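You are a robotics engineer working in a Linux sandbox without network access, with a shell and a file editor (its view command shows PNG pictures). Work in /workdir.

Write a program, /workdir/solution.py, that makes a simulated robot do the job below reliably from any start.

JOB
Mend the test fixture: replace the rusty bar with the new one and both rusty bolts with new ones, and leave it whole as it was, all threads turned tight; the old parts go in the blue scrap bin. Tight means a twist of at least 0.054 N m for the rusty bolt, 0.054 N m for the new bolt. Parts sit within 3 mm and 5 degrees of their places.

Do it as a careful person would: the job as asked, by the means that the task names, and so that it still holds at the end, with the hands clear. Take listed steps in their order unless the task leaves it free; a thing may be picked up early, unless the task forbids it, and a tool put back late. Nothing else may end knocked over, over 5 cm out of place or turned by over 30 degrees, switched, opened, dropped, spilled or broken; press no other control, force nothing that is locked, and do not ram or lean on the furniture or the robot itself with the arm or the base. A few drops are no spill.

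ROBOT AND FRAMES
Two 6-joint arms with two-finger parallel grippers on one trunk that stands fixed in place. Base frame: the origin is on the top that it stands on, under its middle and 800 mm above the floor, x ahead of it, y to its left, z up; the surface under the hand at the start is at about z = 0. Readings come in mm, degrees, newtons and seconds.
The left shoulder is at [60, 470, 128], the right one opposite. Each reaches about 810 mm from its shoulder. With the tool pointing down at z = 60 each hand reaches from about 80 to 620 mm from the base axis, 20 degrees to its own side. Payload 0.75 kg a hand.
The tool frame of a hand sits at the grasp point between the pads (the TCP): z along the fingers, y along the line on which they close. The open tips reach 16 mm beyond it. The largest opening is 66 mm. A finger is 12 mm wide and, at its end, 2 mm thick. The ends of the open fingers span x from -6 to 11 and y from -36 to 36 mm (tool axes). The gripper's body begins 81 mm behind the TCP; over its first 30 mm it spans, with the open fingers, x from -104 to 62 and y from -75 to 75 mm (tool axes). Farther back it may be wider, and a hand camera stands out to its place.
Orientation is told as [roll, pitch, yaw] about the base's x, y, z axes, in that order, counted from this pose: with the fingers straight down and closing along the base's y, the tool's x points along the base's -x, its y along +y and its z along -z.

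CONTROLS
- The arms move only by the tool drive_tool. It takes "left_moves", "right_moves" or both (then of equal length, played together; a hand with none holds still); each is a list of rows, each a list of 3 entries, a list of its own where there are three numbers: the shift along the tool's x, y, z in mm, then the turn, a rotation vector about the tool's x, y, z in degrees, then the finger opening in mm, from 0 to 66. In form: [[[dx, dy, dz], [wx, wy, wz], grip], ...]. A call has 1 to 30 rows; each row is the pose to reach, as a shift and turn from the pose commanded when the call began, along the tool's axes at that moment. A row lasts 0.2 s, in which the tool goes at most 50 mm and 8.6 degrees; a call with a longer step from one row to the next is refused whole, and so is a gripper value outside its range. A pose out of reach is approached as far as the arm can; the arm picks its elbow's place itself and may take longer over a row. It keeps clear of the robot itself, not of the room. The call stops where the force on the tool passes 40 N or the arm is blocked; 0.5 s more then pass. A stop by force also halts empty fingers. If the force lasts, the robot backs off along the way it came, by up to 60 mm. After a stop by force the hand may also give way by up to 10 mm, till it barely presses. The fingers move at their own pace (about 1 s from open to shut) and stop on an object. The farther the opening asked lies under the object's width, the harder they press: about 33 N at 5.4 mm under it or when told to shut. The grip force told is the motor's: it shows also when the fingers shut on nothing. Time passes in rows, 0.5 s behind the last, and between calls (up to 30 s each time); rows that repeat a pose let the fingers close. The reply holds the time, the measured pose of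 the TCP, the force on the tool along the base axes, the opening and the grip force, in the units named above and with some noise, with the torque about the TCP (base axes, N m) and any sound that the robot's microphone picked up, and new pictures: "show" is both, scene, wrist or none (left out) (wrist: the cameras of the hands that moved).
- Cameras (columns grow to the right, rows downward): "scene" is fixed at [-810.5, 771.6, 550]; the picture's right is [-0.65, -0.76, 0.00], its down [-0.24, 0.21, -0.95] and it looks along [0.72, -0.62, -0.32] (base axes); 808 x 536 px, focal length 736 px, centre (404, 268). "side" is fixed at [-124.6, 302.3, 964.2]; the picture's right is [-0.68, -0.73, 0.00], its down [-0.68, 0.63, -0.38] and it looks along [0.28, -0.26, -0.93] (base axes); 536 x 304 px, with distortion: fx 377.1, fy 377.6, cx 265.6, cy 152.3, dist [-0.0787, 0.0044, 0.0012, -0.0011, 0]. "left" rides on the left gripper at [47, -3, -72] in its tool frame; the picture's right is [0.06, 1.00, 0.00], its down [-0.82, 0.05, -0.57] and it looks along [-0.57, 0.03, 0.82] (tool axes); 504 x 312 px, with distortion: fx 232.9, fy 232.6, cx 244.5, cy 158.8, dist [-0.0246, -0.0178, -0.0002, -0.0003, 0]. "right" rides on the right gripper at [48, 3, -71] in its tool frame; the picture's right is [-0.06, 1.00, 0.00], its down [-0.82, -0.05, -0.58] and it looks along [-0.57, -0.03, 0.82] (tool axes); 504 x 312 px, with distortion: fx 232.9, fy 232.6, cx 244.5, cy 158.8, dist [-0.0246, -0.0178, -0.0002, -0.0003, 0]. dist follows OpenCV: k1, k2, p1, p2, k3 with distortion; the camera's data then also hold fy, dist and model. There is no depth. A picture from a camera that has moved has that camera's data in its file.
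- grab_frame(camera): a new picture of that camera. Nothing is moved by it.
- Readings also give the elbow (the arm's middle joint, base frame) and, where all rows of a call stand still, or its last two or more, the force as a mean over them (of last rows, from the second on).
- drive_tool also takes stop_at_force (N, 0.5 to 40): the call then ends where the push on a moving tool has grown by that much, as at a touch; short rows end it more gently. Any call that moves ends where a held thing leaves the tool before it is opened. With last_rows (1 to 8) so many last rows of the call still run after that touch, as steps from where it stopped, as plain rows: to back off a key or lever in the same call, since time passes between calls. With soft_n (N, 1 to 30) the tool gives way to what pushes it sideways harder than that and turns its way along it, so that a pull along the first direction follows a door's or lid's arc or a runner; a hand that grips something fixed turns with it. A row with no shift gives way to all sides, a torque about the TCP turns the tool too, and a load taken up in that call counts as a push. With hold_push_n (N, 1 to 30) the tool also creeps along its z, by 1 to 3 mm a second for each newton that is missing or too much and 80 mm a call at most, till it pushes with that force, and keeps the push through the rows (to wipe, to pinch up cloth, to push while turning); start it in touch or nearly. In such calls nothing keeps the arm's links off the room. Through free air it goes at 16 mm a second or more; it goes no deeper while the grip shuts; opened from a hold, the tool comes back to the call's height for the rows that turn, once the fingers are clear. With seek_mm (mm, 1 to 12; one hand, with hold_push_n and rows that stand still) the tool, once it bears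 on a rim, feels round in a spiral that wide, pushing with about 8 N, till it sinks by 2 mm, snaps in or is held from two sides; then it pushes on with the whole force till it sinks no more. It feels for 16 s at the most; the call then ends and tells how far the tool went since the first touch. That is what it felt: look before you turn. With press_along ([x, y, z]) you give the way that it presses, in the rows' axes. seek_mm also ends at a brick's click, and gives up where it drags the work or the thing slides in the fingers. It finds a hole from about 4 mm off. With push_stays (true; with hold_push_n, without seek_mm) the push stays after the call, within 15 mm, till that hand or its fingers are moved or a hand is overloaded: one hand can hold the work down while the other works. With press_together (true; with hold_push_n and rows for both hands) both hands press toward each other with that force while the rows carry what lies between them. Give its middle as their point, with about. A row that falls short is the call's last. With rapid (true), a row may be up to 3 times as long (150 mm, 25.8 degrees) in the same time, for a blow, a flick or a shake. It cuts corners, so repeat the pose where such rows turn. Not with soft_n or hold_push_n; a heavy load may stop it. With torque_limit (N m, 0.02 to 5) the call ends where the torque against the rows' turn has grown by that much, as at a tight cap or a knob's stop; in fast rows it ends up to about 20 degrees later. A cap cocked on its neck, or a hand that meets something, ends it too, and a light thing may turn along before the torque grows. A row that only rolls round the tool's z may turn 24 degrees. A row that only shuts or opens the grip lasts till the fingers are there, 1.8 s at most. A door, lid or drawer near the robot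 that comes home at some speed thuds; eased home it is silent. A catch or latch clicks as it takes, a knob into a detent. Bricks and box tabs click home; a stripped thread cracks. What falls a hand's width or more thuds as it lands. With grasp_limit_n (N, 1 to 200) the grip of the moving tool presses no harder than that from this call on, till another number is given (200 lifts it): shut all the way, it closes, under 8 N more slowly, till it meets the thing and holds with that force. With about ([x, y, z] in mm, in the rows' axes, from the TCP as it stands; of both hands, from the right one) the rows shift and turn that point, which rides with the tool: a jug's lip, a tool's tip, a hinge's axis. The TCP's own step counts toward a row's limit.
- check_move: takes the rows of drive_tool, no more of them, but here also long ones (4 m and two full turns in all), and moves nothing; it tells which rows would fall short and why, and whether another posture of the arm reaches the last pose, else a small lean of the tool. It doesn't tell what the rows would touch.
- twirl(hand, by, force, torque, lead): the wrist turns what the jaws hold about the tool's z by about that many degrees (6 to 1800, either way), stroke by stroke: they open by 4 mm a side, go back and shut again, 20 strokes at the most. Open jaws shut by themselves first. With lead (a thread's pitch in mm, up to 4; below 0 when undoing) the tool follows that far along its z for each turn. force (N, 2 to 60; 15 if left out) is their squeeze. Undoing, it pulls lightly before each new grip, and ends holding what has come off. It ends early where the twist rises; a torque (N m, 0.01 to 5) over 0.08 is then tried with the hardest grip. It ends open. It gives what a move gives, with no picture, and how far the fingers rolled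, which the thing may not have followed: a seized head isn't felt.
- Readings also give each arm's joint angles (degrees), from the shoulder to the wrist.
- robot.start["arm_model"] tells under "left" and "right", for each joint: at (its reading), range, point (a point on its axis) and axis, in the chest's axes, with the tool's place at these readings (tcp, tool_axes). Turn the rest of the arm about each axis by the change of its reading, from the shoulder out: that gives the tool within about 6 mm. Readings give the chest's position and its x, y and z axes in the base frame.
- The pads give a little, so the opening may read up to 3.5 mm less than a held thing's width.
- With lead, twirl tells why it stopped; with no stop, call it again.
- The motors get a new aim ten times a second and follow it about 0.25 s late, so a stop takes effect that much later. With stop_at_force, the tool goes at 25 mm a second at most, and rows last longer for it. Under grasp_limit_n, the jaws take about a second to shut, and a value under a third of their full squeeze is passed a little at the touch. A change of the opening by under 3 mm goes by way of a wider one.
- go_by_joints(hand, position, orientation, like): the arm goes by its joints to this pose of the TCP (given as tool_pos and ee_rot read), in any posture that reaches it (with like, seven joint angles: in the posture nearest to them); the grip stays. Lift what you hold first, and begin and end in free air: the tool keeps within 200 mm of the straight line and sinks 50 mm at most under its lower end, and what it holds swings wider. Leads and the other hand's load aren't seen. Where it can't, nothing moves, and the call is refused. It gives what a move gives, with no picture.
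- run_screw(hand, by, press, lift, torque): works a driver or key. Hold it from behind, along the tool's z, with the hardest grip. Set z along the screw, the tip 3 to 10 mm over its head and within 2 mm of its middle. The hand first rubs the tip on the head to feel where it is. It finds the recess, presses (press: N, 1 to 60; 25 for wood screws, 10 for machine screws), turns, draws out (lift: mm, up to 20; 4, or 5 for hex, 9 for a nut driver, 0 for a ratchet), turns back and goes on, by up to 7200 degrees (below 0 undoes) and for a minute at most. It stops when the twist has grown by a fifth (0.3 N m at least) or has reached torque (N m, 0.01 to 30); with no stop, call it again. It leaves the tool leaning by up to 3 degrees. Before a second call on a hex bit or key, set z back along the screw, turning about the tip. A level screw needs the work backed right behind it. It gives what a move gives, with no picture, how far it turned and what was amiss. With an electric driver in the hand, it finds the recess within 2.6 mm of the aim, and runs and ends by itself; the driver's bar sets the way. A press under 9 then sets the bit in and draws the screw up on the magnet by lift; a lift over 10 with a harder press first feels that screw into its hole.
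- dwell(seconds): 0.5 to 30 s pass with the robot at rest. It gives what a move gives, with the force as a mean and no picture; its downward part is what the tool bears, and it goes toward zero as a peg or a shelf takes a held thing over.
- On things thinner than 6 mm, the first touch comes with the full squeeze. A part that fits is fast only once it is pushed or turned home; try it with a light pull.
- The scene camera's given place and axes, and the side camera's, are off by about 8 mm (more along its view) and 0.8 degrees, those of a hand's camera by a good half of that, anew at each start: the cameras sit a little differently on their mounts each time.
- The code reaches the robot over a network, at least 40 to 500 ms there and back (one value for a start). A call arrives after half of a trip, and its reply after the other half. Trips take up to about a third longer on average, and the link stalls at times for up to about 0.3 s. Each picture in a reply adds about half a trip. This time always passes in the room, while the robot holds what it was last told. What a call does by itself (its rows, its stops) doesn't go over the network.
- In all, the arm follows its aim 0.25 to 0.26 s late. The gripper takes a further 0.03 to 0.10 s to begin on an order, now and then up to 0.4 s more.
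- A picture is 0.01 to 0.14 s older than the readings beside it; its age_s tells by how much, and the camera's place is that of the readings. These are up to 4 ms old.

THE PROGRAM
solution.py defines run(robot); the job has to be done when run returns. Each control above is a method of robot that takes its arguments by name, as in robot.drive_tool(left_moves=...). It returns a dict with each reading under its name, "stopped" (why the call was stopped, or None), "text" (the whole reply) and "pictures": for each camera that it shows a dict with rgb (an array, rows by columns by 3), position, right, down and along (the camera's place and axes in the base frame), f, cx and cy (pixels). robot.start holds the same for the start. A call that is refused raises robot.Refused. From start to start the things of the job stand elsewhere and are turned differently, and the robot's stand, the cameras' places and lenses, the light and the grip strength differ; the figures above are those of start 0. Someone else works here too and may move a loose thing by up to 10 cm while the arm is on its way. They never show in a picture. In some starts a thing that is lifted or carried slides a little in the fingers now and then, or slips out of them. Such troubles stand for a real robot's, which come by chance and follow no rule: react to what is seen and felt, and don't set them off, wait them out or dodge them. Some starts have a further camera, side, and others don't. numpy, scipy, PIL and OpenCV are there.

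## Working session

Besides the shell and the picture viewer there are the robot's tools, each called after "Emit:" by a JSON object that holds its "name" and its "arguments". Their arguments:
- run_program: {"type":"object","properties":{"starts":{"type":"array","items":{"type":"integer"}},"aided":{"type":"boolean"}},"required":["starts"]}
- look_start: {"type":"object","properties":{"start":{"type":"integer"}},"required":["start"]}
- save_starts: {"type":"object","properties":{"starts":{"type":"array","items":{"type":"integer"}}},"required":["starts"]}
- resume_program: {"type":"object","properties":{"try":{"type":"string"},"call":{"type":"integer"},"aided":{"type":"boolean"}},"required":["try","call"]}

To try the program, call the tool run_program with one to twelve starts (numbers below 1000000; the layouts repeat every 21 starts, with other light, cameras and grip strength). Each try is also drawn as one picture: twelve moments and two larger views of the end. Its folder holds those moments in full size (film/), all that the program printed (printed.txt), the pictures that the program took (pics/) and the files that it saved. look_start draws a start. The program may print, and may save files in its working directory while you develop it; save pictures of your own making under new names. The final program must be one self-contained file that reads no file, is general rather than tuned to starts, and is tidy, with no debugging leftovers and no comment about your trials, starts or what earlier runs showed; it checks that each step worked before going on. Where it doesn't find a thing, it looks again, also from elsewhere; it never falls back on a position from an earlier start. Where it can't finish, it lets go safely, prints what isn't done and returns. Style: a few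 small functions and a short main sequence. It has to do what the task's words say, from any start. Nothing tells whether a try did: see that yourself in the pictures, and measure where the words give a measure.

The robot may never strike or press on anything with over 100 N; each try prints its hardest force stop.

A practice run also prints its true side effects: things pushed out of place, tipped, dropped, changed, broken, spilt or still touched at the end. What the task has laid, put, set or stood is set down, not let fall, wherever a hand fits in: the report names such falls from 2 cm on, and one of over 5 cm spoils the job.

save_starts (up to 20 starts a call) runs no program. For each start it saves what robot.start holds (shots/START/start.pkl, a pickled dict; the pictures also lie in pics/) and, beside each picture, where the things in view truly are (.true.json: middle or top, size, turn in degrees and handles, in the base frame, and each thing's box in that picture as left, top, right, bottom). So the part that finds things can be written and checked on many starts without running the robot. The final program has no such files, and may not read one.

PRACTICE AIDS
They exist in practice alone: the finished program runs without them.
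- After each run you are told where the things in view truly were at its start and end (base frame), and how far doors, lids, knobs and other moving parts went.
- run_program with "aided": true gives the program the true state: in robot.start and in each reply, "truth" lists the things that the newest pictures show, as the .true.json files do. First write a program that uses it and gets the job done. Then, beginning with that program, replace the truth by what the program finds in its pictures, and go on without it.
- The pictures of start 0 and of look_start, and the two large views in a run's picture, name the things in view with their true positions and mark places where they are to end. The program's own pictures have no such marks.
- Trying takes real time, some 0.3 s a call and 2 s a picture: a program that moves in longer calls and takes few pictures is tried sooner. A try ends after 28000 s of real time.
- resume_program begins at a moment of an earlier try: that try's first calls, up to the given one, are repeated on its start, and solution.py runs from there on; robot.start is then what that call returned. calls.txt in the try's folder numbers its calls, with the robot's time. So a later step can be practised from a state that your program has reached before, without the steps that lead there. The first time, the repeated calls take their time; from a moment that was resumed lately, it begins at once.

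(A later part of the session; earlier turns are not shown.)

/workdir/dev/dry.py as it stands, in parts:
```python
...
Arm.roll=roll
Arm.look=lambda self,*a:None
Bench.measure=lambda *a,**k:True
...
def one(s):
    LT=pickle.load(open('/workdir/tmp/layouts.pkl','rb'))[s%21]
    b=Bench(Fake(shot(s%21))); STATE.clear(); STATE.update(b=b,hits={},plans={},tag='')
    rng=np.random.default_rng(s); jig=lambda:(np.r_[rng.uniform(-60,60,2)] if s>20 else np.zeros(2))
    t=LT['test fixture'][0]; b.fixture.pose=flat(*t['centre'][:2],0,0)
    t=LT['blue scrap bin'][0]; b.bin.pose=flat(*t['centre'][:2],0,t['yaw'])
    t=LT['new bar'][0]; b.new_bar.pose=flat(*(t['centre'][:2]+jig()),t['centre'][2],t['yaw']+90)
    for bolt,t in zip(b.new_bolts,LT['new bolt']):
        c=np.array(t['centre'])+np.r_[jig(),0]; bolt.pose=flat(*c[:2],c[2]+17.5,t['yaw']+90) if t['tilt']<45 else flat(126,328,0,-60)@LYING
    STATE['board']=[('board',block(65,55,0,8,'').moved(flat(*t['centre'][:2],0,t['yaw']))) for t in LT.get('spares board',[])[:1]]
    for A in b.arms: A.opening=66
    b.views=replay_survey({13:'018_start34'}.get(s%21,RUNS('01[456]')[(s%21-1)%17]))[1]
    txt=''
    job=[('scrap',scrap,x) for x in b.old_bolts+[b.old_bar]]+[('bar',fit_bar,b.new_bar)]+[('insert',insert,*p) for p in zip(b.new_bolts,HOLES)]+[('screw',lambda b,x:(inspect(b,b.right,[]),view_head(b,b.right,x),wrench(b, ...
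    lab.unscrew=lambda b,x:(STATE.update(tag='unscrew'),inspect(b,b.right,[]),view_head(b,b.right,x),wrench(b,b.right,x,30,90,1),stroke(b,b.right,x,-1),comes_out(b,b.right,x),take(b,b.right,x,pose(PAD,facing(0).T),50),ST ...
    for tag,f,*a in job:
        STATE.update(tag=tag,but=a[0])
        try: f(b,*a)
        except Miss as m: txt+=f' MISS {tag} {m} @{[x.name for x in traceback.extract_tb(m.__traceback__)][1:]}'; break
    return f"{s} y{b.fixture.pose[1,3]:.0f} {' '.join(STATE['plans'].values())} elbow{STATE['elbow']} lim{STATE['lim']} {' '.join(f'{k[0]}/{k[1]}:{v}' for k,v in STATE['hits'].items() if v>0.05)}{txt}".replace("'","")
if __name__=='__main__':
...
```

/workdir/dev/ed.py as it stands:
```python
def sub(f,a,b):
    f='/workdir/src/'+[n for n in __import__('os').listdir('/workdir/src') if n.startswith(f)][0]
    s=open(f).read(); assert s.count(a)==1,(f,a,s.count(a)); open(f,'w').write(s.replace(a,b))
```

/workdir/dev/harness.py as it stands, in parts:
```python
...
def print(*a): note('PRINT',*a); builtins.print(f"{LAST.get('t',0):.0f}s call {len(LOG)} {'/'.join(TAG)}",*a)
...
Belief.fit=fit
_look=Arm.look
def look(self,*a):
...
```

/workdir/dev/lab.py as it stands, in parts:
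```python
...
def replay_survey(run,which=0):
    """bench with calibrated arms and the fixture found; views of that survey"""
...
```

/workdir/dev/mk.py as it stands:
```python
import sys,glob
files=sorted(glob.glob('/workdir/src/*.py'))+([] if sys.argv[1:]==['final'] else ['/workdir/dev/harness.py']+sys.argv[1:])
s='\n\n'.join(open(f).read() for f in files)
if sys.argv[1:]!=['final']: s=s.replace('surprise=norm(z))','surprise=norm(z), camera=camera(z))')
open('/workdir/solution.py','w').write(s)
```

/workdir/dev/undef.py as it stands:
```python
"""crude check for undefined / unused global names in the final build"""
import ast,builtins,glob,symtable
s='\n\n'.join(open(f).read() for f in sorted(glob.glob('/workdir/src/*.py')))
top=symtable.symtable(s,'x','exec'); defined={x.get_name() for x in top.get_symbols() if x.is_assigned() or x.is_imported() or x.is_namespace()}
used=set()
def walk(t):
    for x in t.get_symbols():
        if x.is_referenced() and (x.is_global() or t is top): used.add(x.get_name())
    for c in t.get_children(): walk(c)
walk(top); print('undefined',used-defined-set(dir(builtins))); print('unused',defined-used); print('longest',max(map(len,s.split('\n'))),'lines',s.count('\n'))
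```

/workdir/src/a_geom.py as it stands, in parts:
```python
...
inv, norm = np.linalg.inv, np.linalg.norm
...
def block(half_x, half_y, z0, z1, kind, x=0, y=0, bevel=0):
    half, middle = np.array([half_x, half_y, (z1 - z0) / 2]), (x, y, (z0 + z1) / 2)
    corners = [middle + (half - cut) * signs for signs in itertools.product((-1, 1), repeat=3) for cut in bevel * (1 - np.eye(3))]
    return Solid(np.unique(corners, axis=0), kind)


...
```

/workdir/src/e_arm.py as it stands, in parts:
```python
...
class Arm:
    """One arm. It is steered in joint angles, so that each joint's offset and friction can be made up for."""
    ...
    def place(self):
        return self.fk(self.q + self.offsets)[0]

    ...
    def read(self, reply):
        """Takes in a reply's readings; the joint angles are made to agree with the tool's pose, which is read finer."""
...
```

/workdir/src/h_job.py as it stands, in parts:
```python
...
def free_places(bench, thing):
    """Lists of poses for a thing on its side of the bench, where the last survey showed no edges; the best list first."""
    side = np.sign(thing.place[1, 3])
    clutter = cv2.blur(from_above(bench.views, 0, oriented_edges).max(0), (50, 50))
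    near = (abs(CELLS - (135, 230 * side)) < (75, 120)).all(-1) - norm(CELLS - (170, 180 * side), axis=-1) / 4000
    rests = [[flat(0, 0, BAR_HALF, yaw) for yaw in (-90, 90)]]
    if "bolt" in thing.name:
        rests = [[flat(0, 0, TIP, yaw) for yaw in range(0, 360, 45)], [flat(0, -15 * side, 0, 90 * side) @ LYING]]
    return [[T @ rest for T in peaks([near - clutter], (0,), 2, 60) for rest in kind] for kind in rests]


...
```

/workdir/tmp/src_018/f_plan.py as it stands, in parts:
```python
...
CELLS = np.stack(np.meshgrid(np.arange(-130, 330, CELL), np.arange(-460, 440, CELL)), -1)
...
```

View /workdir/tmp/m.png

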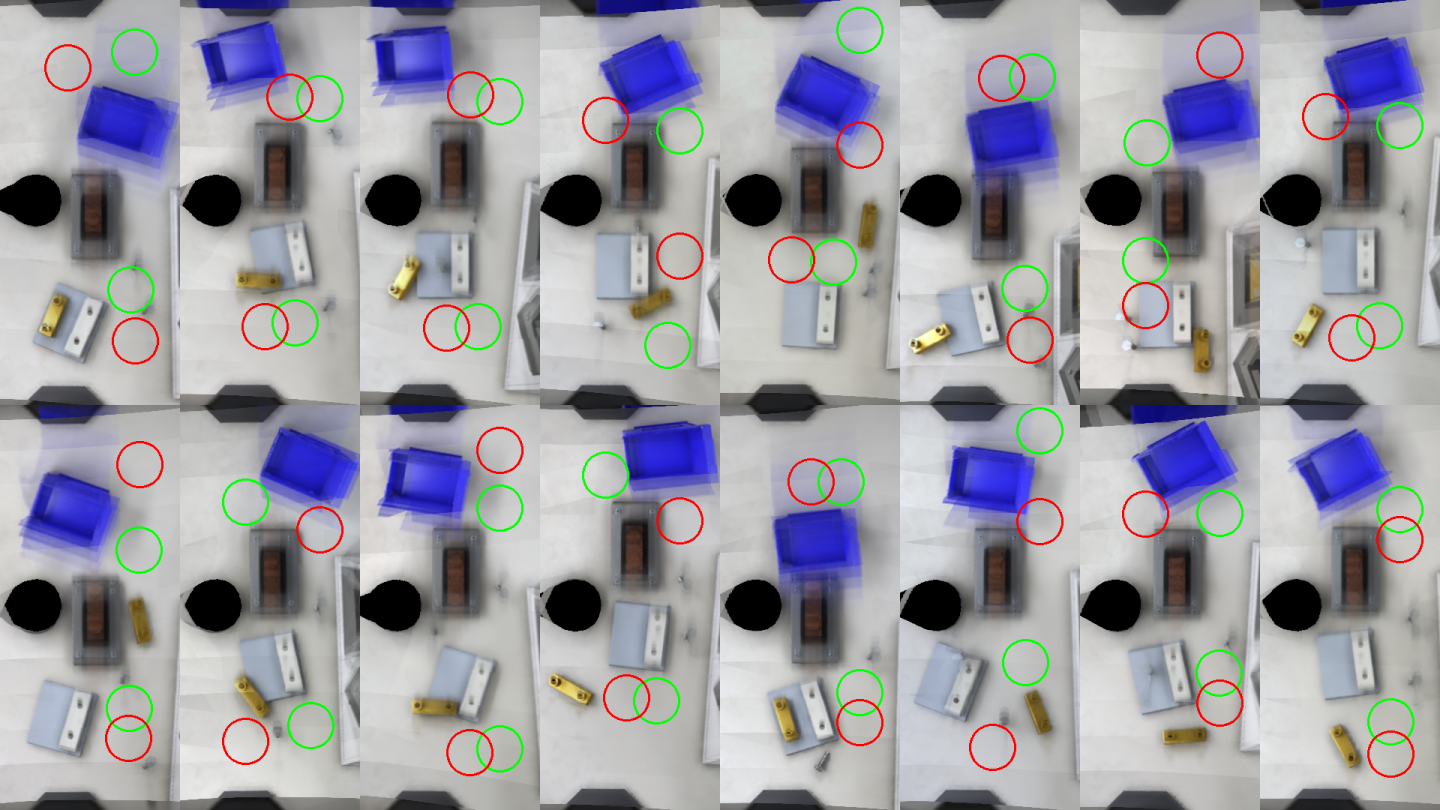

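```bash
cd /workdir/dev && python - <<'E'
from ed import sub
sub('h_job','''    near = (abs(CELLS - (135''','''    clutter += sum(norm(CELLS - other.place[:2, 3], axis=-1) < 55 for other in bench.things if other is not thing)
    near = (abs(CELLS - (135''')
s=open('dry.py').read()
s=s.replace("Arm.look=lambda self,*a:None","_look=Arm.look")
s=s.replace("    b.views=replay_survey(","    Arm.look=_look; b.views=replay_survey(").replace("%17]))[1]","%17]))[1]; Arm.look=lambda self,*a:None")
open('dry.py','w').write(s)
E
time python dry.py "[13,19,14,17,34,55]"
```

```text
13 y30 r90/0>-6:4+169 l-107/0>-90:4+4 l-63/25>-90:2+4 RELAY[209. 174.  38.]l-60/84>-165:8+246 l-75/25>-90:16+5 elbow(43, unscrew, r) lim(20, 4, bar, l) insert/bench:24.9 insert/board:3.9
19 y-70 r90/0>162:4+166 l-77/12>-90:4+8 l-117/25>-90:20+3 l-82/25>-90:5+3 elbow(56, bar, l) lim(26, 2, bar, l) 
14 y-70 r90/0>8:4+166 l-111/12>-90:19+8 l-64/25>-90:19+3 l-88/25>-90:14+3 elbow(55, bar, l) lim(24, 2, insert, l) 
17 y-70 r90/0>167:4+170 l52/12>-90:31+8 l-110/25>-90:21+3 l-105/25>-90:17+3 elbow(55, bar, l) lim(7, 5, scrap, r) 
34 y30 r90/0>-6:4+169 l-107/0>-90:0+4 l-63/25>-90:5+4 RELAY[209. 174.  38.]l-60/84>-165:8+246 l-75/25>-90:16+5 elbow(43, unscrew, r) lim(20, 4, bar, l) insert/bench:24.9 insert/board:3.9
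55 y30 r90/0>-6:4+169 l-107/0>-90:6+4 l-63/25>-90:7+4 RELAY[209. 174.  38.]l-60/84>-165:8+246 l-75/25>-90:16+5 elbow(43, unscrew, r) lim(20, 4, bar, l) insert/bench:24.9 insert/board:3.9
real	0m41.289s
user	1m14.278s
sys	0m0.709s
```

```bash
cd /workdir/dev && python - <<'E'
from ed import sub
sub('g_bench','''** 2 * (0.2 if obstacle.kind in ("bench", "far side") else 1)''','''** 3 / (50 if obstacle.kind == "far side" else 10)''')
sub('g_bench','min(costs) > 900','min(costs) > MOST_STRAIN')
sub('g_bench','CARRY_HEIGHT = 160\n','CARRY_HEIGHT = 160\nMOST_STRAIN = 900\n')
sub('h_job','least, best = 1500, None','least, best = MOST_STRAIN, None')
sub('b_models','block(900, 900, -50, 0, "bench")','block(900, 900, -90, -4, "bench")')
E
sed -i 's/if v>0.05)/if v>(0.05 if k[1]!="bench" else -4))/' dry.py; time python dry.py "list(range(21))+list(range(42,63))" | sed 's/elbow.*lim([^)]*)//'
```

```text
0 y-20 r90/0>147:2+142 l26/0>-90:17+2 r93/25>90:10+5 l-65/25>-90:23+4  
1 y30 r90/0>17:2+141 l-67/0>-90:5+2 l-52/25>-90:6+4 l-49/25>-90:15+5  
2 y-70 r90/0>166:2+146 l2/12>-90:25+3 l-61/25>-90:2+3 r73/25>90:8+5  
3 y-70 r90/0>175:2+147 l-57/12>-90:15+3 l-63/25>-90:10+3 r88/25>90:5+5  
4 y-70 r90/0>156:2+148 l-29/12>-90:16+3 l-88/25>-90:3+3 l-64/25>-90:12+3  
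5 y-20 r90/0>26:2+140 l-83/12>-90:10+4 l-62/25>-90:1+3 l-72/25>-90:10+4  
6 y30 r90/0>-10:2+147 l-27/0>-90:16+2 l-40/25>-90:20+4 l-56/25>-90:10+5  
7 y30 r90/0>-12:2+146 l-91/0>-90:7+2 l-78/25>-90:19+4 l-80/25>-90:17+5  
8 y-70 r90/0>-16:2+147 l-60/12>-90:16+3 l-60/25>-90:22+3 r63/25>90:6+5  
9 y30 r90/0>20:2+143 r79/25>90:3+7 l-97/25>-90:20+4 l-38/25>-90:7+5  
10 y-70 r90/0>24:2+137 l-124/12>-90:14+3 l-53/25>-90:18+3 l-75/25>-90:1+3  
11 y-70 r90/0>9:2+146 l2/12>-90:26+3 l-59/25>-90:9+3 l-123/25>-90:21+3  
12 y-120 r90/0>-7:2+142 l-151/25>-90:30+6 r84/25>90:6+7 l-76/25>-90:1+3  
13 y30 r90/0>-6:2+147 l-107/0>-90:4+2 l-63/25>-90:2+4 RELAY[209. 160.   8.]l-60/84>90:2+31 RELAY[209. 174.  38.]l90/50>-165:80+23 l-75/25>-90:16+5  insert/far side:2.4
14 y-70 r90/0>8:2+144 l-111/12>-90:18+3 l-64/25>-90:19+3 l-88/25>-90:14+3  
15 y-70 r90/0>151:2+147 l-5/12>-90:23+3 l-115/25>-90:19+3 r67/25>90:4+5  
16 y-70 r90/0>153:2+145 l-118/12>-90:16+3 r75/25>90:2+6 l-58/25>-90:3+3  
17 y-70 r90/0>167:2+148 l52/25>-90:34+6 l-110/25>-90:21+3 l-105/25>-90:17+3  
18 y30 r90/0>-10:2+148 l-98/0>-90:2+2 l-55/25>-90:11+4 l-122/25>-90:28+5  
19 y-70 r90/0>162:2+144 l-77/12>-90:2+3 l-117/25>-90:20+3 l-82/25>-90:5+3  
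20 y30 r90/0>-10:2+148 l-158/0>-90:12+2 l-80/25>-90:20+4 l-58/25>-90:6+5  
42 y-20 r90/0>147:2+142 l26/0>-90:19+2 r33/25>90:21+5 l-65/25>-90:30+4  
43 y30 r90/0>17:2+141 l-67/0>-90:4+2 l-52/25>-90:12+4 r71/25>90:2+3  
44 y-70 r90/0>166:2+146 l-178/12>-90:25+3 l-61/25>-90:7+3 l-107/25>-90:14+3  
45 y-70 r90/0>175:2+147 l-57/12>-90:14+3 l-63/25>-90:7+3 l-92/25>-90:8+3  
46 y-70 r90/0>156:2+148 l-29/12>-90:14+3 l-88/25>-90:10+3 l-64/25>-90:8+3  
47 y-20 r90/0>26:2+140   MISS bar there is no room to take hold of the new bar @[fit_bar, fetch, pick, pg, plan_grasp, lose]
48 y30 r90/0>-10:2+147 l-27/0>-90:17+2 l-40/25>-90:19+4 l-56/25>-90:20+5  
49 y30 r90/0>-12:2+146 l-91/0>-90:6+2 l-78/25>-90:21+4 l-80/25>-90:12+5  
50 y-70 r90/0>-16:2+147 l-60/12>-90:13+3 l-120/25>-90:20+3 r63/25>90:8+5  
51 y30 r90/0>20:2+143   MISS bar there is no room to take hold of the new bar @[fit_bar, fetch, pick, pg, plan_grasp, lose]
52 y-70 r90/0>24:2+137 l56/25>-90:35+6 l-53/25>-90:20+3 l-75/25>-90:4+3  bar/trunk:1.3
53 y-70 r90/0>9:2+146 l-178/12>-90:25+3 l-59/25>-90:11+3 l-63/25>-90:34+3  insert/trunk:9.8
54 y-120 r90/0>-7:2+142 l-151/25>-90:29+6 r84/25>90:3+7 l-136/25>-90:23+3  
55 y30 r90/0>-6:2+147 l-107/0>-90:6+2 l-63/25>-90:7+4 RELAY[209. 160.   8.]l-60/84>90:2+31 RELAY[209. 174.  38.]l90/50>-165:80+23 l-75/25>-90:16+5  insert/far side:2.4
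56 y-70 r90/0>8:2+144 l69/25>-90:46+6 l-64/25>-90:14+3 l-88/25>-90:13+3  
57 y-70 r90/0>151:2+147 l-5/12>-90:21+3 r65/25>90:10+6   MISS insert there is no room for a look @[insert, fetch, pick, view]
58 y-70 r90/0>153:2+145 l-118/12>-90:15+3 r75/25>90:1+6 l2/25>-90:191+3  insert/far side:10.1
59 y-70 r90/0>167:2+148 l52/25>-90:60+6 l-110/25>-90:15+3 l-105/25>-90:14+3  bar/far side:0.9
60 y30 r90/0>-10:2+148 l-98/12>-90:3+4 l-55/25>-90:17+4 l-2/25>-90:31+5  
61 y-70 r90/0>162:2+144 l-77/25>-90:5+6 l-57/25>-90:17+3 l-82/25>-90:7+3  
62 y30 r90/0>-10:2+148 l-158/0>-90:12+2 l40/25>-90:50+4 l-58/25>-90:2+5  
real	3m32.909s
user	6m56.565s
sys	0m1.880s
```

```bash
cd /workdir/dev && python - <<'E'
from ed import sub
sub('h_job','(135, 230 * side)) < (75, 120)','(130, 230 * side)) < (65, 120)')
sub('b_models','((245, 0), (410, 265), (450, 0))','((228, 0), (393, 265), (450, 0))')
E
python dry.py "[5,13,16,17,0,9]" | sed 's/elbow.*lim([^)]*)//'; cd .. && python dev/mk.py final && python dev/undef.py && python dev/mk.py && cp -r src tmp/src_023
```

```text
5 y-20 r90/0>26:2+140 l-83/12>-90:178+4 l-62/25>-90:28+3 l-72/25>-90:10+4  bar/far side:10.5 insert/far side:1.2
13 y30 r90/0>-6:2+147 l-107/0>-90:4+2 l-63/25>-90:12+4 RELAY[194. 158.   8.]l-60/84>90:2+28 RELAY[194. 173.  38.]l90/50>-120:99+14 l-30/25>-90:15+5  insert/far side:4.1
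16 y-70 r90/0>153:2+145 l-118/12>-90:16+3 r75/25>90:7+6 l-58/25>-90:19+3  
17 y-70 r90/0>167:2+148 l52/25>-90:122+6 l-110/25>-90:21+3 l-105/25>-90:17+3  bar/far side:6.4
0 y-20 r90/0>147:2+142 l26/0>-90:17+2 l-87/25>-90:12+3 l-65/25>-90:23+4  
9 y30 r90/0>20:2+143 r79/25>90:7+7 l-97/25>-90:20+4 l-38/25>-90:7+5  
undefined set()
unused {'run'}
longest 133 lines 1430
```

Emit:
{"name": "run_program", "arguments": {"starts": [55,33,25,27], "aided": true}}

```text
start 55: the program ran to its end; ended at 913 s after 464 calls; force stops 0; side effects: none; picture: runs/023_start55/film.png
truly, at the start (base frame, mm): new bar middle [66.0, 230.0, 21.0], turned -107.0 degrees; new bolt middle [227.0, 104.0, 20.0], turned 27.0 degrees; new bolt middle [136.0, 310.0, 7.0], turned 34.0 degrees; rusty bar middle [120.0, 30.0, 63.0], turned -90.0 degrees; rusty bolt middle [120.0, 58.0, 63.0], turned -90.0 degrees; rusty bolt middle [120.0, 2.0, 63.0], turned -90.0 degrees; blue scrap bin top [121.0, -134.0, 3.0], turned -96.0 degrees; parts bin middle [432.0, -111.0, 38.0], turned -92.0 degrees; test fixture middle [120.0, 30.0, 27.0], turned -90.0 degrees; fixture leaflet middle [377.0, 244.0, 133.0], turned -89.0 degrees; blue scrap bin middle [121.0, -134.0, 38.0], turned -96.0 degrees; vise release button middle [516.0, 27.0, 48.0], slid to -0.0 (shut 0.0, open 6.0); vise handle middle [564.0, -86.0, 47.0], turned to 0.0 degrees (shut 0.0, open 360.0); vise jaw middle [564.0, 96.0, 33.0], slid to 61.6 (shut 0.0, open 97.0); test block middle [563.0, 141.0, 43.0], turned -90.0 degrees; spares board middle [96.0, 221.0, 12.0], turned -107.0 degrees
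truly, at the end (base frame, mm): new bar middle [120.0, 30.0, 63.0], turned -91.0 degrees; new bolt middle [120.0, 2.0, 63.0], turned -76.0 degrees; new bolt middle [120.0, 58.0, 63.0], turned -125.0 degrees; rusty bar middle [128.0, -136.0, 16.0], turned 174.0 degrees; rusty bolt middle [79.0, -157.0, 23.0], turned 174.0 degrees; rusty bolt middle [85.0, -106.0, 23.0], turned 177.0 degrees; blue scrap bin top [121.0, -134.0, 3.0], turned -96.0 degrees; spares board middle [96.0, 221.0, 12.0], turned -107.0 degrees; fixture leaflet middle [377.0, 244.0, 133.0], turned -89.0 degrees; blue scrap bin middle [121.0, -134.0, 38.0], turned -96.0 degrees; test fixture middle [120.0, 30.0, 27.0], turned -90.0 degrees; pin rack middle [222.0, -635.0, 11.0], turned -90.0 degrees; parts bin middle [364.0, -590.0, 38.0], turned -90.0 degrees; parts bin middle [432.0, -111.0, 38.0], turned -92.0 degrees; test block middle [245.0, 690.0, 34.0], turned -102.0 degrees
truly, parts that move: vise release button slides from 0 (shut) to 6 (open) mm: -0 at the start, -0 to -0 on the way, -0 at the end; vise handle turns from 0 (shut) to 360 (open) degrees: 0 at the start, 0 to 0 on the way, 0 at the end; vise jaw slides from 0 (shut) to 97 (open) mm: 61.6 at the start, 61.6 to 61.6 on the way, 61.6 at the end
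913s call 464  The fixture is mended.

start 33: the program ran to its end; ended at 865 s after 390 calls; force stops 0; side effects: none; picture: runs/023_start33/film.png
truly, at the start (base frame, mm): new bar middle [-3.0, 170.0, 13.0], turned 29.0 degrees; new bolt middle [220.0, 64.0, 20.0], turned 54.0 degrees; new bolt middle [210.0, -50.0, 20.0], turned -46.0 degrees; rusty bar middle [120.0, -120.0, 63.0], turned -90.0 degrees; rusty bolt middle [120.0, -92.0, 63.0], turned -90.0 degrees; rusty bolt middle [120.0, -148.0, 63.0], turned -90.0 degrees; blue scrap bin top [171.0, -307.0, 3.0], turned -97.0 degrees; short bolt middle [390.0, 542.0, 70.0], turned -82.0 degrees; test block middle [395.0, 560.0, 34.0], turned -82.0 degrees; sash bolt middle [673.0, 494.0, 236.0], slid to -0.0 (shut 0.0, open 22.0); blue scrap bin middle [171.0, -307.0, 38.0], turned -97.0 degrees; test block middle [245.0, 540.0, 34.0], turned -102.0 degrees; parts bin middle [432.0, -261.0, 38.0], turned -92.0 degrees; sun gear middle [535.0, 560.0, 11.0], turned -176.0 degrees; sash lever middle [670.0, 520.0, 117.0], turned to -0.0 degrees (shut 0.0, open 80.0); gauge slider middle [595.0, 738.0, 202.0], slid to 0.0 (shut 0.0, open 130.0)
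truly, at the end (base frame, mm): new bar middle [120.0, -120.0, 63.0], turned 91.0 degrees; new bolt middle [120.0, -148.0, 63.0], turned 97.0 degrees; new bolt middle [120.0, -92.0, 63.0], turned -80.0 degrees; rusty bar middle [180.0, -313.0, 16.0], turned 173.0 degrees; rusty bolt middle [130.0, -332.0, 23.0], turned 173.0 degrees; rusty bolt middle [137.0, -280.0, 23.0], turned -7.0 degrees; blue scrap bin top [171.0, -308.0, 3.0], turned -97.0 degrees; blue scrap bin middle [171.0, -308.0, 38.0], turned -97.0 degrees; test fixture middle [120.0, -120.0, 27.0], turned -90.0 degrees; test block middle [245.0, 540.0, 34.0], turned -102.0 degrees; fixture leaflet middle [364.0, 113.0, 133.0], turned -86.0 degrees; spares board middle [130.0, 62.0, 12.0], turned -84.0 degrees; parts bin middle [432.0, -261.0, 38.0], turned -92.0 degrees; short bolt middle [390.0, 542.0, 70.0], turned -82.0 degrees; test block middle [395.0, 560.0, 34.0], turned -82.0 degrees
truly, parts that move: sash bolt slides from 0 (shut) to 22 (open) mm: -0 at the start, -0 to -0 on the way, -0 at the end; sash lever turns from 0 (shut) to 80 (open) degrees: -0 at the start, -0 to -0 on the way, -0 at the end; gauge slider slides from 0 (shut) to 130 (open) mm: 0 at the start, 0 to 0 on the way, 0 at the end; vise handle turns from 0 (shut) to 360 (open) degrees: 0 at the start, 0 to 0 on the way, 0 at the end; vise release button slides from 0 (shut) to 6 (open) mm: -0 at the start, -0 to -0 on the way, -0 at the end; vise jaw slides from 0 (shut) to 97 (open) mm: 61.6 at the start, 61.6 to 61.6 on the way, 61.6 at the end; bench scale tare button slides from 0 (shut) to 2 (open) mm: -0 at the start, -0 to -0 on the way, -0 at the end
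865s call 390  The fixture is mended.

start 25: the program ran to its end; ended at 859 s after 422 calls; force stops 0; side effects: none; picture: runs/023_start25/film.png
truly, at the start (base frame, mm): new bar middle [152.0, 207.0, 18.0], turned -29.0 degrees; new bolt middle [58.0, 251.0, 20.0], turned -58.0 degrees; new bolt middle [128.0, 55.0, 20.0], turned -34.0 degrees; rusty bar middle [120.0, -70.0, 63.0], turned -90.0 degrees; rusty bolt middle [120.0, -42.0, 63.0], turned -90.0 degrees; rusty bolt middle [120.0, -98.0, 63.0], turned -90.0 degrees; blue scrap bin top [138.0, -263.0, 3.0], turned -114.0 degrees; fixture leaflet middle [350.0, 126.0, 133.0], turned -87.0 degrees; parts bin middle [432.0, -211.0, 38.0], turned -92.0 degrees; vise release button middle [515.0, -73.0, 48.0], slid to -0.0 (shut 0.0, open 6.0); long bolt middle [555.0, 24.0, 89.0], turned -90.0 degrees; test fixture middle [120.0, -70.0, 27.0], turned -90.0 degrees; blue scrap bin middle [138.0, -262.0, 38.0], turned -114.0 degrees; spares board middle [100.0, 130.0, 12.0], turned -90.0 degrees; vise handle middle [564.0, -186.0, 47.0], turned to 0.0 degrees (shut 0.0, open 360.0); test block middle [563.0, 41.0, 43.0], turned -90.0 degrees
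truly, at the end (base frame, mm): new bar middle [120.0, -70.0, 63.0], turned -91.0 degrees; new bolt middle [120.0, -98.0, 63.0], turned 151.0 degrees; new bolt middle [120.0, -42.0, 63.0], turned -95.0 degrees; rusty bar middle [146.0, -266.0, 16.0], turned -23.0 degrees; rusty bolt middle [92.0, -271.0, 23.0], turned 155.0 degrees; rusty bolt middle [113.0, -224.0, 23.0], turned 156.0 degrees; blue scrap bin top [138.0, -263.0, 3.0], turned -114.0 degrees; blue scrap bin middle [138.0, -262.0, 38.0], turned -114.0 degrees; spares board middle [100.0, 130.0, 12.0], turned -90.0 degrees; fixture leaflet middle [350.0, 126.0, 133.0], turned -87.0 degrees; test fixture middle [120.0, -70.0, 27.0], turned -90.0 degrees; test block middle [245.0, 590.0, 34.0], turned -102.0 degrees; parts bin middle [432.0, -211.0, 38.0], turned -92.0 degrees; test block middle [395.0, 610.0, 34.0], turned -82.0 degrees
truly, parts that move: vise release button slides from 0 (shut) to 6 (open) mm: -0 at the start, -0 to -0 on the way, -0 at the end; vise handle turns from 0 (shut) to 360 (open) degrees: 0 at the start, 0 to 0 on the way, 0 at the end; vise jaw slides from 0 (shut) to 97 (open) mm: 61.6 at the start, 61.6 to 61.6 on the way, 61.6 at the end; bench scale tare button slides from 0 (shut) to 2 (open) mm: -0 at the start, -0 to -0 on the way, -0 at the end
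404s call 191  Trouble: the new bar is not where it was seen.
859s call 422  The fixture is mended.

start 27: the program ran to its end; ended at 879 s after 453 calls; force stops 0; side effects: none; picture: runs/023_start27/film.png
truly, at the start (base frame, mm): new bar middle [-6.0, 274.0, 18.0], turned -27.0 degrees; new bolt middle [180.0, 226.0, 20.0], turned 170.0 degrees; new bolt middle [202.0, 326.0, 20.0], turned 34.0 degrees; rusty bar middle [120.0, 30.0, 63.0], turned -90.0 degrees; rusty bolt middle [120.0, 58.0, 63.0], turned -90.0 degrees; rusty bolt middle [120.0, 2.0, 63.0], turned -90.0 degrees; blue scrap bin top [146.0, -138.0, 3.0], turned -100.0 degrees; parts bin middle [365.0, -590.0, 38.0], turned -90.0 degrees; medium bolt middle [383.0, -558.0, 7.0], turned -112.0 degrees; short bolt middle [371.0, -580.0, 14.0], turned -139.0 degrees; short bolt middle [375.0, -578.0, 8.0], turned -123.0 degrees; medium bolt middle [383.0, -584.0, 7.0], turned -124.0 degrees; medium bolt middle [352.0, -576.0, 8.0], turned -8.0 degrees; fixture leaflet middle [331.0, 280.0, 133.0], turned -90.0 degrees; pin rack middle [222.0, -635.0, 11.0], turned -90.0 degrees; parts bin middle [432.0, -111.0, 38.0], turned -92.0 degrees
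truly, at the end (base frame, mm): new bar middle [119.0, 29.0, 63.0], turned -90.0 degrees; new bolt middle [120.0, 2.0, 63.0], turned 102.0 degrees; new bolt middle [119.0, 58.0, 63.0], turned -32.0 degrees; rusty bar middle [155.0, -140.0, 16.0], turned 170.0 degrees; rusty bolt middle [103.0, -156.0, 23.0], turned 171.0 degrees; rusty bolt middle [111.0, -106.0, 23.0], turned 170.0 degrees; blue scrap bin top [146.0, -138.0, 3.0], turned -100.0 degrees; fixture leaflet middle [331.0, 280.0, 133.0], turned -90.0 degrees; spares board middle [72.0, 233.0, 12.0], turned -102.0 degrees; blue scrap bin middle [145.0, -138.0, 38.0], turned -100.0 degrees; test fixture middle [120.0, 30.0, 27.0], turned -90.0 degrees; pin rack middle [222.0, -635.0, 11.0], turned -90.0 degrees; medium bolt middle [383.0, -558.0, 7.0], turned -112.0 degrees; medium bolt middle [352.0, -576.0, 8.0], turned -8.0 degrees; parts bin middle [365.0, -590.0, 38.0], turned -90.0 degrees; short bolt middle [371.0, -580.0, 14.0], turned -139.0 degrees
truly, parts that move: vise release button slides from 0 (shut) to 6 (open) mm: -0 at the start, -0 to -0 on the way, -0 at the end; vise handle turns from 0 (shut) to 360 (open) degrees: 0 at the start, 0 to 0 on the way, 0 at the end; vise jaw slides from 0 (shut) to 97 (open) mm: 61.6 at the start, 61.6 to 61.6 on the way, 61.6 at the end
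879s call 453  The fixture is mended.
```

```bash
cd /workdir; grep -n "" runs/023_start55/out.txt | sed -n '/insert new bolt 28/,$p' | cut -d: -f2- | grep -v stroke | cut -c1-175 | head -95
```

```text
 472.3  236 > insert new bolt 28
 472.3  236 > pick new bolt
 472.3  236     plan left -60 0 RELAY [194.  156.5   8.5]
 481.3  240     fit49 new bolt 0.75/50/1.2 d [-1.2 -2.8  1.5] at [129.2 326.6   7.7] 21 84.5 T([136.0, 310.0, 7.0], 34.0, 84)
 481.3  240     plan left -61 1 RELAY [194.  153.5   8.5]
 485.1  242     fit50 new bolt 0.80/49/0.8 d [-1.1  0.6 -0.7] at [128.2 326.    8.3] 20 84.0 T([136.0, 310.0, 7.0], 34.0, 84)
 488.3  244     settle 1 [-0.4 -0.8  0.7 -0.2 -0.1  0. ]
 488.3  244 > take left new bolt 35
 491.4  246     go [-0.9  1.3 -1.1  0.3  0.  -0. ] F [-1.1  3.4 -0.7] Tz -0.04 op 18.3
 491.4  247     fit51 new bolt 0.91/39/0.8 d [ 0.1  0.1 -0.2] at [127.  326.9  42.3] 19 83.7 rel [ 4.5  0.1 13. ] -83.6 T([135.0, 311.0, 41.0], 34.0, 83)
 491.4  247 > set_down new bolt
 504.3  251     go [-0.3 -0.   0.6 -0.1  0.  -0.4] F [-0.9  1.7  1.8] Tz -0.02 op 18.3
 506.1  252     go [-0.4  0.6  0.1  0.1  0.1 -0.1] F [-0.2 -2.1  1.1] Tz 0.03 op 18.3
 509.2  254     go [-1.1  0.7 -1.8  0.   0.2 -0. ] F [ 0.2 -1.3 -0.1] Tz -0.04 op 23.3
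 511.0  255 > pick new bolt
 511.0  255     plan left 90 34 RELAY [194.  168.5  37.5]
 519.5  259     fit52 new bolt 0.75/38/0.6 d [-0.9  0.7  2. ] at [194.3 314.4   8.5] 168 82.8 T([193.0, 330.0, 7.0], -176.0, 84)
 519.5  259     plan left 91 33 RELAY [194.  167.   37.5]
 528.3  263     fit53 new bolt 0.72/40/0.5 d [ 0.1  0.1 -1.4] at [194.  314.    8.6] 169 82.9 T([193.0, 330.0, 7.0], -176.0, 84)
 531.6  265     settle 1 [-0.5  0.4  0.5 -0.2  0.2  0.2]
 531.6  265 > take left new bolt 35
 534.9  267     go [-0.5 -0.  -1.6  0.1  0.3 -0.3] F [ 0.9 -2.5 -2.2] Tz 0.04 op 18.1
 534.9  268     fit54 new bolt 0.81/26/0.8 d [ 0.   0.5 -0.5] at [192.9 313.5  42.7] 168 83.2 rel [ 5.3  0.  11.7] -50.3 T([192.0, 330.0, 40.0], -177.0, 84)
 534.9  268 > set_down new bolt
 548.7  272     go [ 0.   0.2  0.5 -0.   0.3  0. ] F [-0.3  1.4 -0.7] Tz -0.05 op 18.1
 550.6  273     go [ 1.   0.1  3.8 -0.2  0.1 -0.3] F [-1.1  6.5 14.4] Tz -0.33 op 18.1
 554.2  275     go [-0.1 -0.1 -0.6  0.2  0.  -0. ] F [-0.5 -0.8 -0.5] Tz 0.05 op 23.2
 556.1  276 > pick new bolt
 556.1  276     plan left -30 25 
 563.6  279     fit55 new bolt 0.87/38/0.6 d [ 1.4 -0.7  0.5] at [193.8 326.   37.4] -92 0.0 T([194.0, 326.0, 20.0], 0.0, 0)
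 563.6  279     plan left -32 25 
 566.6  281     fit56 new bolt 0.54/45/0.7 d [-0.5  1.2  0.3] at [194.1 325.9  37.7] -89 0.0 T([194.0, 326.0, 20.0], 0.0, 0)
 571.5  284     settle 2 [-0.8  0.4 -0.6  0.   0.1  0.2]
 571.5  284 > take left new bolt 35
 574.8  286     go [-0.   0.8  0.2 -0.2  0.1  0.3] F [-2.6  2.5 -0.8] Tz -0.03 op 16.0
 574.8  287     fit57 new bolt 0.86/39/0.8 d [ 0.   0.2 -0.1] at [194.5 326.3  73.3] -90 0.8 rel [ 2.8  0.  10.7] 25.5 T([194.0, 326.0, 56.0], 0.0, 1)
 582.2  291     fit58 new bolt 0.85/35/2.2 d [ 0.  -0.2  0.1] at [120.5  60.8 129.6] -150 0.3 rel [ 3.   0.  10.8] 25.6 T([121.0, 61.0, 111.0], -60.0, 0)
 582.2  291     fit59 test fixture 0.73/141/0.8 d [-0.8  2.8  1.9] at [120.   32.3   0. ] -1 0.0 T([120.0, 30.0, 27.0], -90.0, 0)
 582.2  291     fit60 new bar 0.82/63/0.3 d [0.1 0.  0. ] at [120.1  32.3  63. ] -0 0.0 rel [ 0.1  0.  63. ] [ 0.  -0.   0.2] T([120.0, 30.0, 63.0], -90.0, 0)
 582.2  291 > find_hole new bolt
 584.3  293     fit61 new bolt 0.89/32/1.5 d [ 0. -0. -0.] at [119.3  60.6 119.5] -150 0.3 rel [ 3.   0.1 10.8] 25.7 T([120.0, 59.0, 102.0], -60.0, 1)
 584.3  293     fit62 test fixture 0.73/112/0.7 d [-0.1  0.5  0.6] at [119.8  32.1   0. ] -1 0.0 T([120.0, 30.0, 27.0], -90.0, 0)
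 584.3  293     fit63 new bar 0.78/57/0.3 d [-0.  0.  0.] at [120.   32.1  63. ] -1 0.0 rel [ 0.1 -0.  63. ] [ 0.  -0.   0.1] T([120.0, 30.0, 63.0], -90.0, 0)
 586.4  294     settle 1 [ 0.5  0.5  0.5  0.1 -0.  -0.1]
 588.3  295     go [ 0.7 -0.8 -0.2  0.1 -0.1  0.1] F [-0.5  0.3 -1.7] Tz 0.03 op 16.0
 590.3  296     go [-0.7 -0.4 -0.4  0.  -0.  -0.3] F [ 0.3 -1.9 -1. ] Tz 0.0 op 16.0
 593.0  298     go [ 0.2 -1.4  1.4 -0.2 -0.   0.1] F [-1.2  2.5 -1.6] Tz -0.02 op 29.0
 593.0  298 > screw new bolt
 593.0  298 > inspect right
 603.0  302     fit64 test fixture 0.75/222/0.8 d [ 0.   0.4 -0.1] at [120.2  32.4   0. ] -0 0.0 T([120.0, 30.0, 27.0], -90.0, 0)
 603.0  302 > view_head right new bolt
 605.1  304     fit65 test fixture 0.70/213/1.2 d [ 0.3 -0.1 -0.3] at [120.2  31.8   0. ] -0 0.0 T([120.0, 30.0, 27.0], -90.0, 0)
 605.1  304     fit66 new bolt 0.60/22/1.5 d [-0.1  1.6 -2.9] at [120.2   3.5  86.6] -10 0.0 rel [  0.1 -28.3  86.6] [ 0.   0.  -9.6] T([120.0, 2.0, 70.0], 0.0, 0)
 605.1  304 > tighten right new bolt
 605.1  304 > wrench right new bolt 109.99772523497585 -80 0.13
 610.6  307     settle 3 [ 0.2 -0.5 -0.6  0.  -0.1  0. ]
 611.9  308     feel [-0.6 -0.2] 17.8
 615.8  309     go [-1.8  0.2 -0.4 -0.1  0.2  0.1] F [-0.8  0.6  0.4] Tz -0.04 op 18.0
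 615.8  309     feel [-0.5  0.9] 18.0
 616.8  310 < wrench False
 616.8  310 < tighten False
 619.9  312     settle 1 [ 0.6  0.1  0.9  0.2 -0.  -0.2]
 635.3  319     settle 1 [ 0.2  0.1 -0.4  0.   0.   0.2]
 647.7  325     settle 3 [ 0.2 -0.2 -0.3 -0.1 -0.1  0. ]
 665.1  333     settle 2 [-0.5  0.5  0.9 -0.1  0.   0.1]
 679.7  340     go [ 0.   1.9 13.3  1.9 -0.2 -0. ] F [0.5 3.9 1. ] Tz -0.06 op 30.2
 679.7  340 > view_head right new bolt
 681.4  341     go [ 0.   2.6 14.4  1.9 -0.2  0.1] F [0.2 5.6 2.3] Tz -0.02 op 40.2
 686.8  342     go [ 0.8  0.4  5.9  0.8 -0.1  0.3] F [0.1 5.  1.9] Tz 0.02 op 40.2
 688.4  344     fit67 test fixture 0.68/209/0.8 d [-1.1 -0.6 -0.4] at [118.9  32.3   0. ] -1 0.0 T([120.0, 30.0, 27.0], -90.0, 0)
 688.4  344     fit68 new bolt 0.84/24/1.5 d [ 0.2 -1.1  1.2] at [118.5   3.8  81.6] 22 0.1 rel [ -0.1 -28.5  81.6] [ 0.  -0.1 22.5] T([120.0, 2.0, 65.0], 113.0, 0)
 688.4  344 > tighten right new bolt
 688.4  344 > wrench right new bolt 81.93166900074684 -80 0.13
 695.2  348     settle 4 [ 0.1  0.6  0.5  0.2 -0.2 -0.1]
 696.6  349     feel [-0.  0.] 16.0
 701.9  350     go [ 1.   0.6  0.3  0.3 -0.2 -0.1] F [ 0.5 -1.4 -0.7] Tz -0.04 op 16.0
 701.9  350     feel [-0.   0.6] 16.0
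 703.0  351 < wrench False
 703.0  351 < tighten False
 707.9  354     settle 2 [ 0.   0.4  0.6  0.2 -0.1 -0. ]
 730.3  364     go [ 0.2 -0.2  9.   1.1 -0.2  0. ] F [-0.8 -3.3 -1.4] Tz -0.01 op 30.1
 730.3  364 > view_head right new bolt
 732.0  365     go [-0.3 -1.7  8.5  1.2 -0.2  0.2] F [-0.5 -1.6 -2. ] Tz -0.01 op 40.3
 735.7  366     go [ 0.5  1.3  5.4  0.5 -0.2  0.5] F [ 0.1 -1.2 -1. ] Tz -0.03 op 40.3
 737.4  368     fit69 test fixture 0.62/202/0.4 d [-0.4 -0.9 -0.4] at [118.8  32.8   0. ] -1 0.0 T([120.0, 30.0, 27.0], -90.0, 0)
 737.4  368     fit70 new bolt 0.85/26/1.7 d [ 0.  -2.2  2.4] at [118.3   4.   80. ] 14 0.1 rel [ -0.2 -28.9  80. ] [ 0.1 -0.  14.7] T([120.0, 2.0, 63.0], -76.0, 0)
 737.4  368 > tighten right new bolt
 737.4  368 > wrench right new bolt 134.09197361537952 -80 0.13
 742.1  370     settle 2 [ 0.8 -0.2 -0.1 -0.1 -0.1  0.2]
 743.6  371     feel [0.6 0.6] 16.7
 744.7  372   ! ['wrench'] ['stopped in row 3 (right hand): the torque grew by the amount asked; the commanded pose is now the measured one']
 744.7  372     go [-5.3  0.2  0.3  0.  -0.  77.2] F [0.4 3.8 2.9] Tz -0.07 op 16.5
 745.8  373 < wrench True
 745.8  373 > view_head right new bolt
 747.6  374     go [ 0.2 -2.7  7.8  0.8 -0.1  0.3] F [-0.8 -6.1 -3. ] Tz 0.0 op 39.8
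```

```bash
cd /workdir && sed -n '/> fit_bar/,/> insert/p' runs/023_start25/out.txt | cut -c1-190; grep -h "located new bar" runs/023*/out.txt; grep -c "> lay_bar" runs/023*/out.txt; grep -h cpu runs/023*/out.txt
```

```text
 390.6  186 > fit_bar new bar
 390.6  186 > pick new bar
 390.6  186     plan left -25 28 
 404.2  191     poor33 new bar 0.06/132/2.0
 404.2  191 PRINT Trouble: the new bar is not where it was seen.
 404.2  191 > withdraw
 408.2  193     go [ 0.7  0.5 -0.5 -0.2 -0.1  0.3] F [-0.5  3.3 -1. ] Tz -0.02 op 66.0
 409.3  194 > survey
 421.8  204     fixture 0.41 0.71* 0.71 0.19 0.66* 0.72 0.71* 0.44 0.49 at [130.3 -74.5  -0. ] -1 0.0 T([120.0, -70.0, 27.0], -90.0, 0) [-0.3 -1.   0.2 -1.  -0.2  1.9]
 443.6  215     fixture 0.78* 0.08 0.08 0.72 0.69* 0.78 0.68* 0.61* 0.46 at [129.6 -72.2  -0. ] -0 0.0 T([120.0, -70.0, 27.0], -90.0, 0) [-1.3 -1.5  0.1  2.4 -0.1  0.3]
 443.6  215     located new bar at [180.5 288.5  13. ] 75 3.0 T([171.0, 284.0, 13.0], -16.0, 0)
 443.6  215 > fit_bar new bar
 443.6  215 > pick new bar
 443.6  215     plan left -15 15 
 462.2  219     fit52 new bar 0.94/134/1.9 d [-6.9 -0.2 -3. ] at [177.6 286.1  13.2] 74 2.2 T([171.0, 284.0, 13.0], -16.0, 0)
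 462.2  219     plan left -16 14 
 468.7  223     fit53 new bar 0.80/100/0.8 d [ 0.4 -1.6 -1.1] at [176.5 286.   13.3] 73 1.1 T([171.0, 284.0, 13.0], -16.0, 0)
 475.1  227     settle 3 [-0.7 -0.9  0.5 -0.  -0.1 -0. ]
 475.1  227 > take left new bar 35
 478.3  229     go [-0.1  0.9 -0.5  0.2  0.2  0.1] F [-1.2  1.4 -2.5] Tz -0.04 op 25.8
 478.3  229 > lay_bar new bar
 485.9  232     go [-0.1  1.3 -4.7  0.9  0.   0.2] F [-1.3  5.5 -4.6] Tz 0.05 op 25.8
 485.9  233     fit54 new bar 0.63/98/1.8 d [ 0.  -0.1 -2.4] at [169.8 -47.9  93.5] -0 9.1 rel [ 5.6 -0.1 11.1] 11.7 T([163.0, -51.0, 88.0], -90.0, 10)
 485.9  233     fit55 test fixture 0.83/37/2.2 d [-2.  -2.5 -5.4] at [129.1 -71.2  -0. ] 0 0.0 T([120.0, -70.0, 27.0], -90.0, 0)
 494.9  238     settle 4 [ 1.4  0.6 -1.7  0.  -0.2 -0.2]
 496.8  239     go [ 1.4 -2.1  8.2 -0.9 -0.1  0.1] F [-0.1  2.2  4.6] Tz 0.01 op 25.8
 498.3  240     go [-0.  -0.4  0.3  0.   0.1  0. ] F [ 0.2  1.3 -2.2] Tz 0.02 op 25.8
 500.8  241     go [-8.1 -3.5 -1.3  0.1  0.4 -0.7] F [  0.4 -10.5   1.4] Tz -0.05 op 25.8
 504.1  242     go [-3.3 -2.6  2.3 -0.5  0.3 -0.3] F [-0.7  4.2 -2.5] Tz 0.05 op 25.8
 506.9  244     go [ 0.5 -0.5 -0.   0.4 -0.  -0.1] F [-0.2  1.7 -2. ] Tz 0.02 op 39.7
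 506.9  244 > inspect left
 510.3  247     fit56 test fixture 0.87/159/1.5 d [ 4.   3.3 -2.6] at [129.1 -70.9  -0. ] 1 0.0 T([120.0, -70.0, 27.0], -90.0, 0)
 510.3  247     fit57 new bar 0.81/135/1.2 d [ 0.3 -0.4 -2. ] at [129.3 -69.4  64.4] 1 0.9 rel [ 0.2  1.4 64.4] [-0.1 -0.9 -0. ] T([120.0, -70.0, 63.0], -90.0, 0)
 510.3  247 > inspect right
 519.2  250     fit58 test fixture 0.86/138/2.2 d [-0.6  3.5 -4.1] at [128.4 -71.3  -0. ] 0 0.0 T([120.0, -70.0, 27.0], -90.0, 0)
 519.2  250     fit59 new bar 0.90/133/3.0 d [ 0.  -1.7  0.8] at [128.5 -70.8  62.8] 0 1.1 rel [ 0.2  0.5 62.8] [-0.8 -0.8 -0.1] T([120.0, -70.0, 63.0], -90.0, 0)
 519.2  250     foot [ 0.4  0.3 -0.2] [ 0.2 -1.   0.6 -0.6] [([120.0, -70.0, 63.0], -90.0, 0)] [([120.0, -70.0, 27.0], -90.0, 0)]
 519.2  250 > insert new bolt -28
  38.5   22     located new bar at [152. 209.  18.] 60 26.0 T([152.0, 207.0, 18.0], -29.0, 28)
 443.6  215     located new bar at [180.5 288.5  13. ] 75 3.0 T([171.0, 284.0, 13.0], -16.0, 0)
  38.0   22     located new bar at [ -1. 278.  13.] 62 9.0 T([-6.0, 274.0, 18.0], -27.0, 6)
  40.7   22     located new bar at [ -7. 170.  13.] -60 0.0 T([-3.0, 170.0, 13.0], 29.0, 0)
  38.5   22     located new bar at [ 68. 233.  21.] -18 0.0 T([66.0, 230.0, 21.0], -107.0, 0)
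runs/023_start25/out.txt:1
runs/023_start27/out.txt:1
runs/023_start33/out.txt:1
runs/023_start55/out.txt:1
 858.7  422 cpu 71
 878.9  453 cpu 59
 865.3  390 cpu 55
 912.7  464 cpu 67
```

```bash
cd /workdir/dev && cat > t51.py <<'E'
import re,glob,sys
for f in sorted(sum((glob.glob(f'/workdir/runs/{p}_start*/out.txt') for p in sys.argv[1:]),[])):
    s=open(f).read(); 
    for part in s.split('> screw new bolt')[1:]:
        out=[]; n=0
        for l in part.split('\n'):
            if ' stroke ' in l: n+=1
            elif 'new bolt' in l and ' fit' in l:
                m=re.search(r'bolt ([\d.]+)/.* rel \[\s*\S+\s+\S+\s+([\d.]+)\s*\] \[\s*\S+\s+\S+\s+(\S+?)\s*\](?: T\(\[\S+ \S+ (\S+)\], (\S+),)?',l)
                if n: out.append(f's{n}'); n=0
                out.append(f'z{m[2]}/{float(m[3]):.0f}'+(f'(T{float(m[4])+16.5:.1f})' if m[4] else ''))
            elif "['wrench']" in l: out.append('STOP'+re.search(r'row (\d+)',l)[1])
            elif '< tighten' in l: out.append(l.split()[-1][0])
            elif 'PRINT' in l and 'mended' not in l: out.append(l.split('PRINT')[1])
        print(f.split('/')[-2],*out)
E
python t51.py 018 023
```

```text
018_start24 z87.3/-21(T86.5) F s10 z79.1/-18(T79.5) STOP3 z79.5/-19(T79.5) T
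018_start24 z88.1/7(T86.5) F s10 z82.1/10(T79.5) STOP3 z80.3/13(T79.5) T
018_start35 z85.5/-29(T86.5) F s10 z78.9/22(T79.5) STOP3 z79.2/12(T79.5) F s1 z79.3/15(T79.5) STOP3 z79.5/13(T79.5) T
018_start35 z85.7/2(T86.5) F s10 z80.6/12(T79.5) STOP3 z80.7/11(T79.5) T
018_start37 z86./-23(T86.5) F s10 z79./14(T79.5) STOP3 z78.7/15(T79.5) T
018_start37 z88.6/-27(T86.5) F s10 z79.2/15(T79.5) STOP3 z79.8/15(T79.5) T
023_start25 z86.6/-22(T86.5) F s11 z79.1/4(T79.5) STOP3 z79.6/3(T79.5) T
023_start25 z85.9/11(T86.5) F s10 z82./-2(T79.5) STOP3 z81.6/-2(T79.5) T
023_start27 z84.9/30(T86.5) F s10 z78.8/14(T79.5) STOP3 z78.6/14(T79.5) T
023_start27 z85.8/3(T86.5) F s4 z85.1/5(T83.5) F s1 z85./15(T82.5) F s5 z80.8/20(T79.5) STOP6 z81.5/-1(T79.5) F s1 z81.7/-1(T79.5) STOP3 z81.2/-2(T79.5) T
023_start33 z85.7/12(T86.5) F s1 z86.2/-4(T85.5) F s9 z79.9/8(T79.5) STOP3 z79.6/7(T79.5) T
023_start33 z88.3/30(T86.5) F s10 z80.4/11(T79.5) STOP3 z80.1/9(T79.5) T
023_start55 z86.6/-10(T86.5) F s7 z81.6/22(T81.5) F s3 z80./15(T79.5) STOP3 z80.3/14(T79.5) T
023_start55 z87.8/-28(T86.5) STOP9 z88.7/-8(T86.5) F s2 z87.6/1(T85.5) F s9 z81.3/25(T79.5) STOP3 z81.4/26(T79.5) T
```

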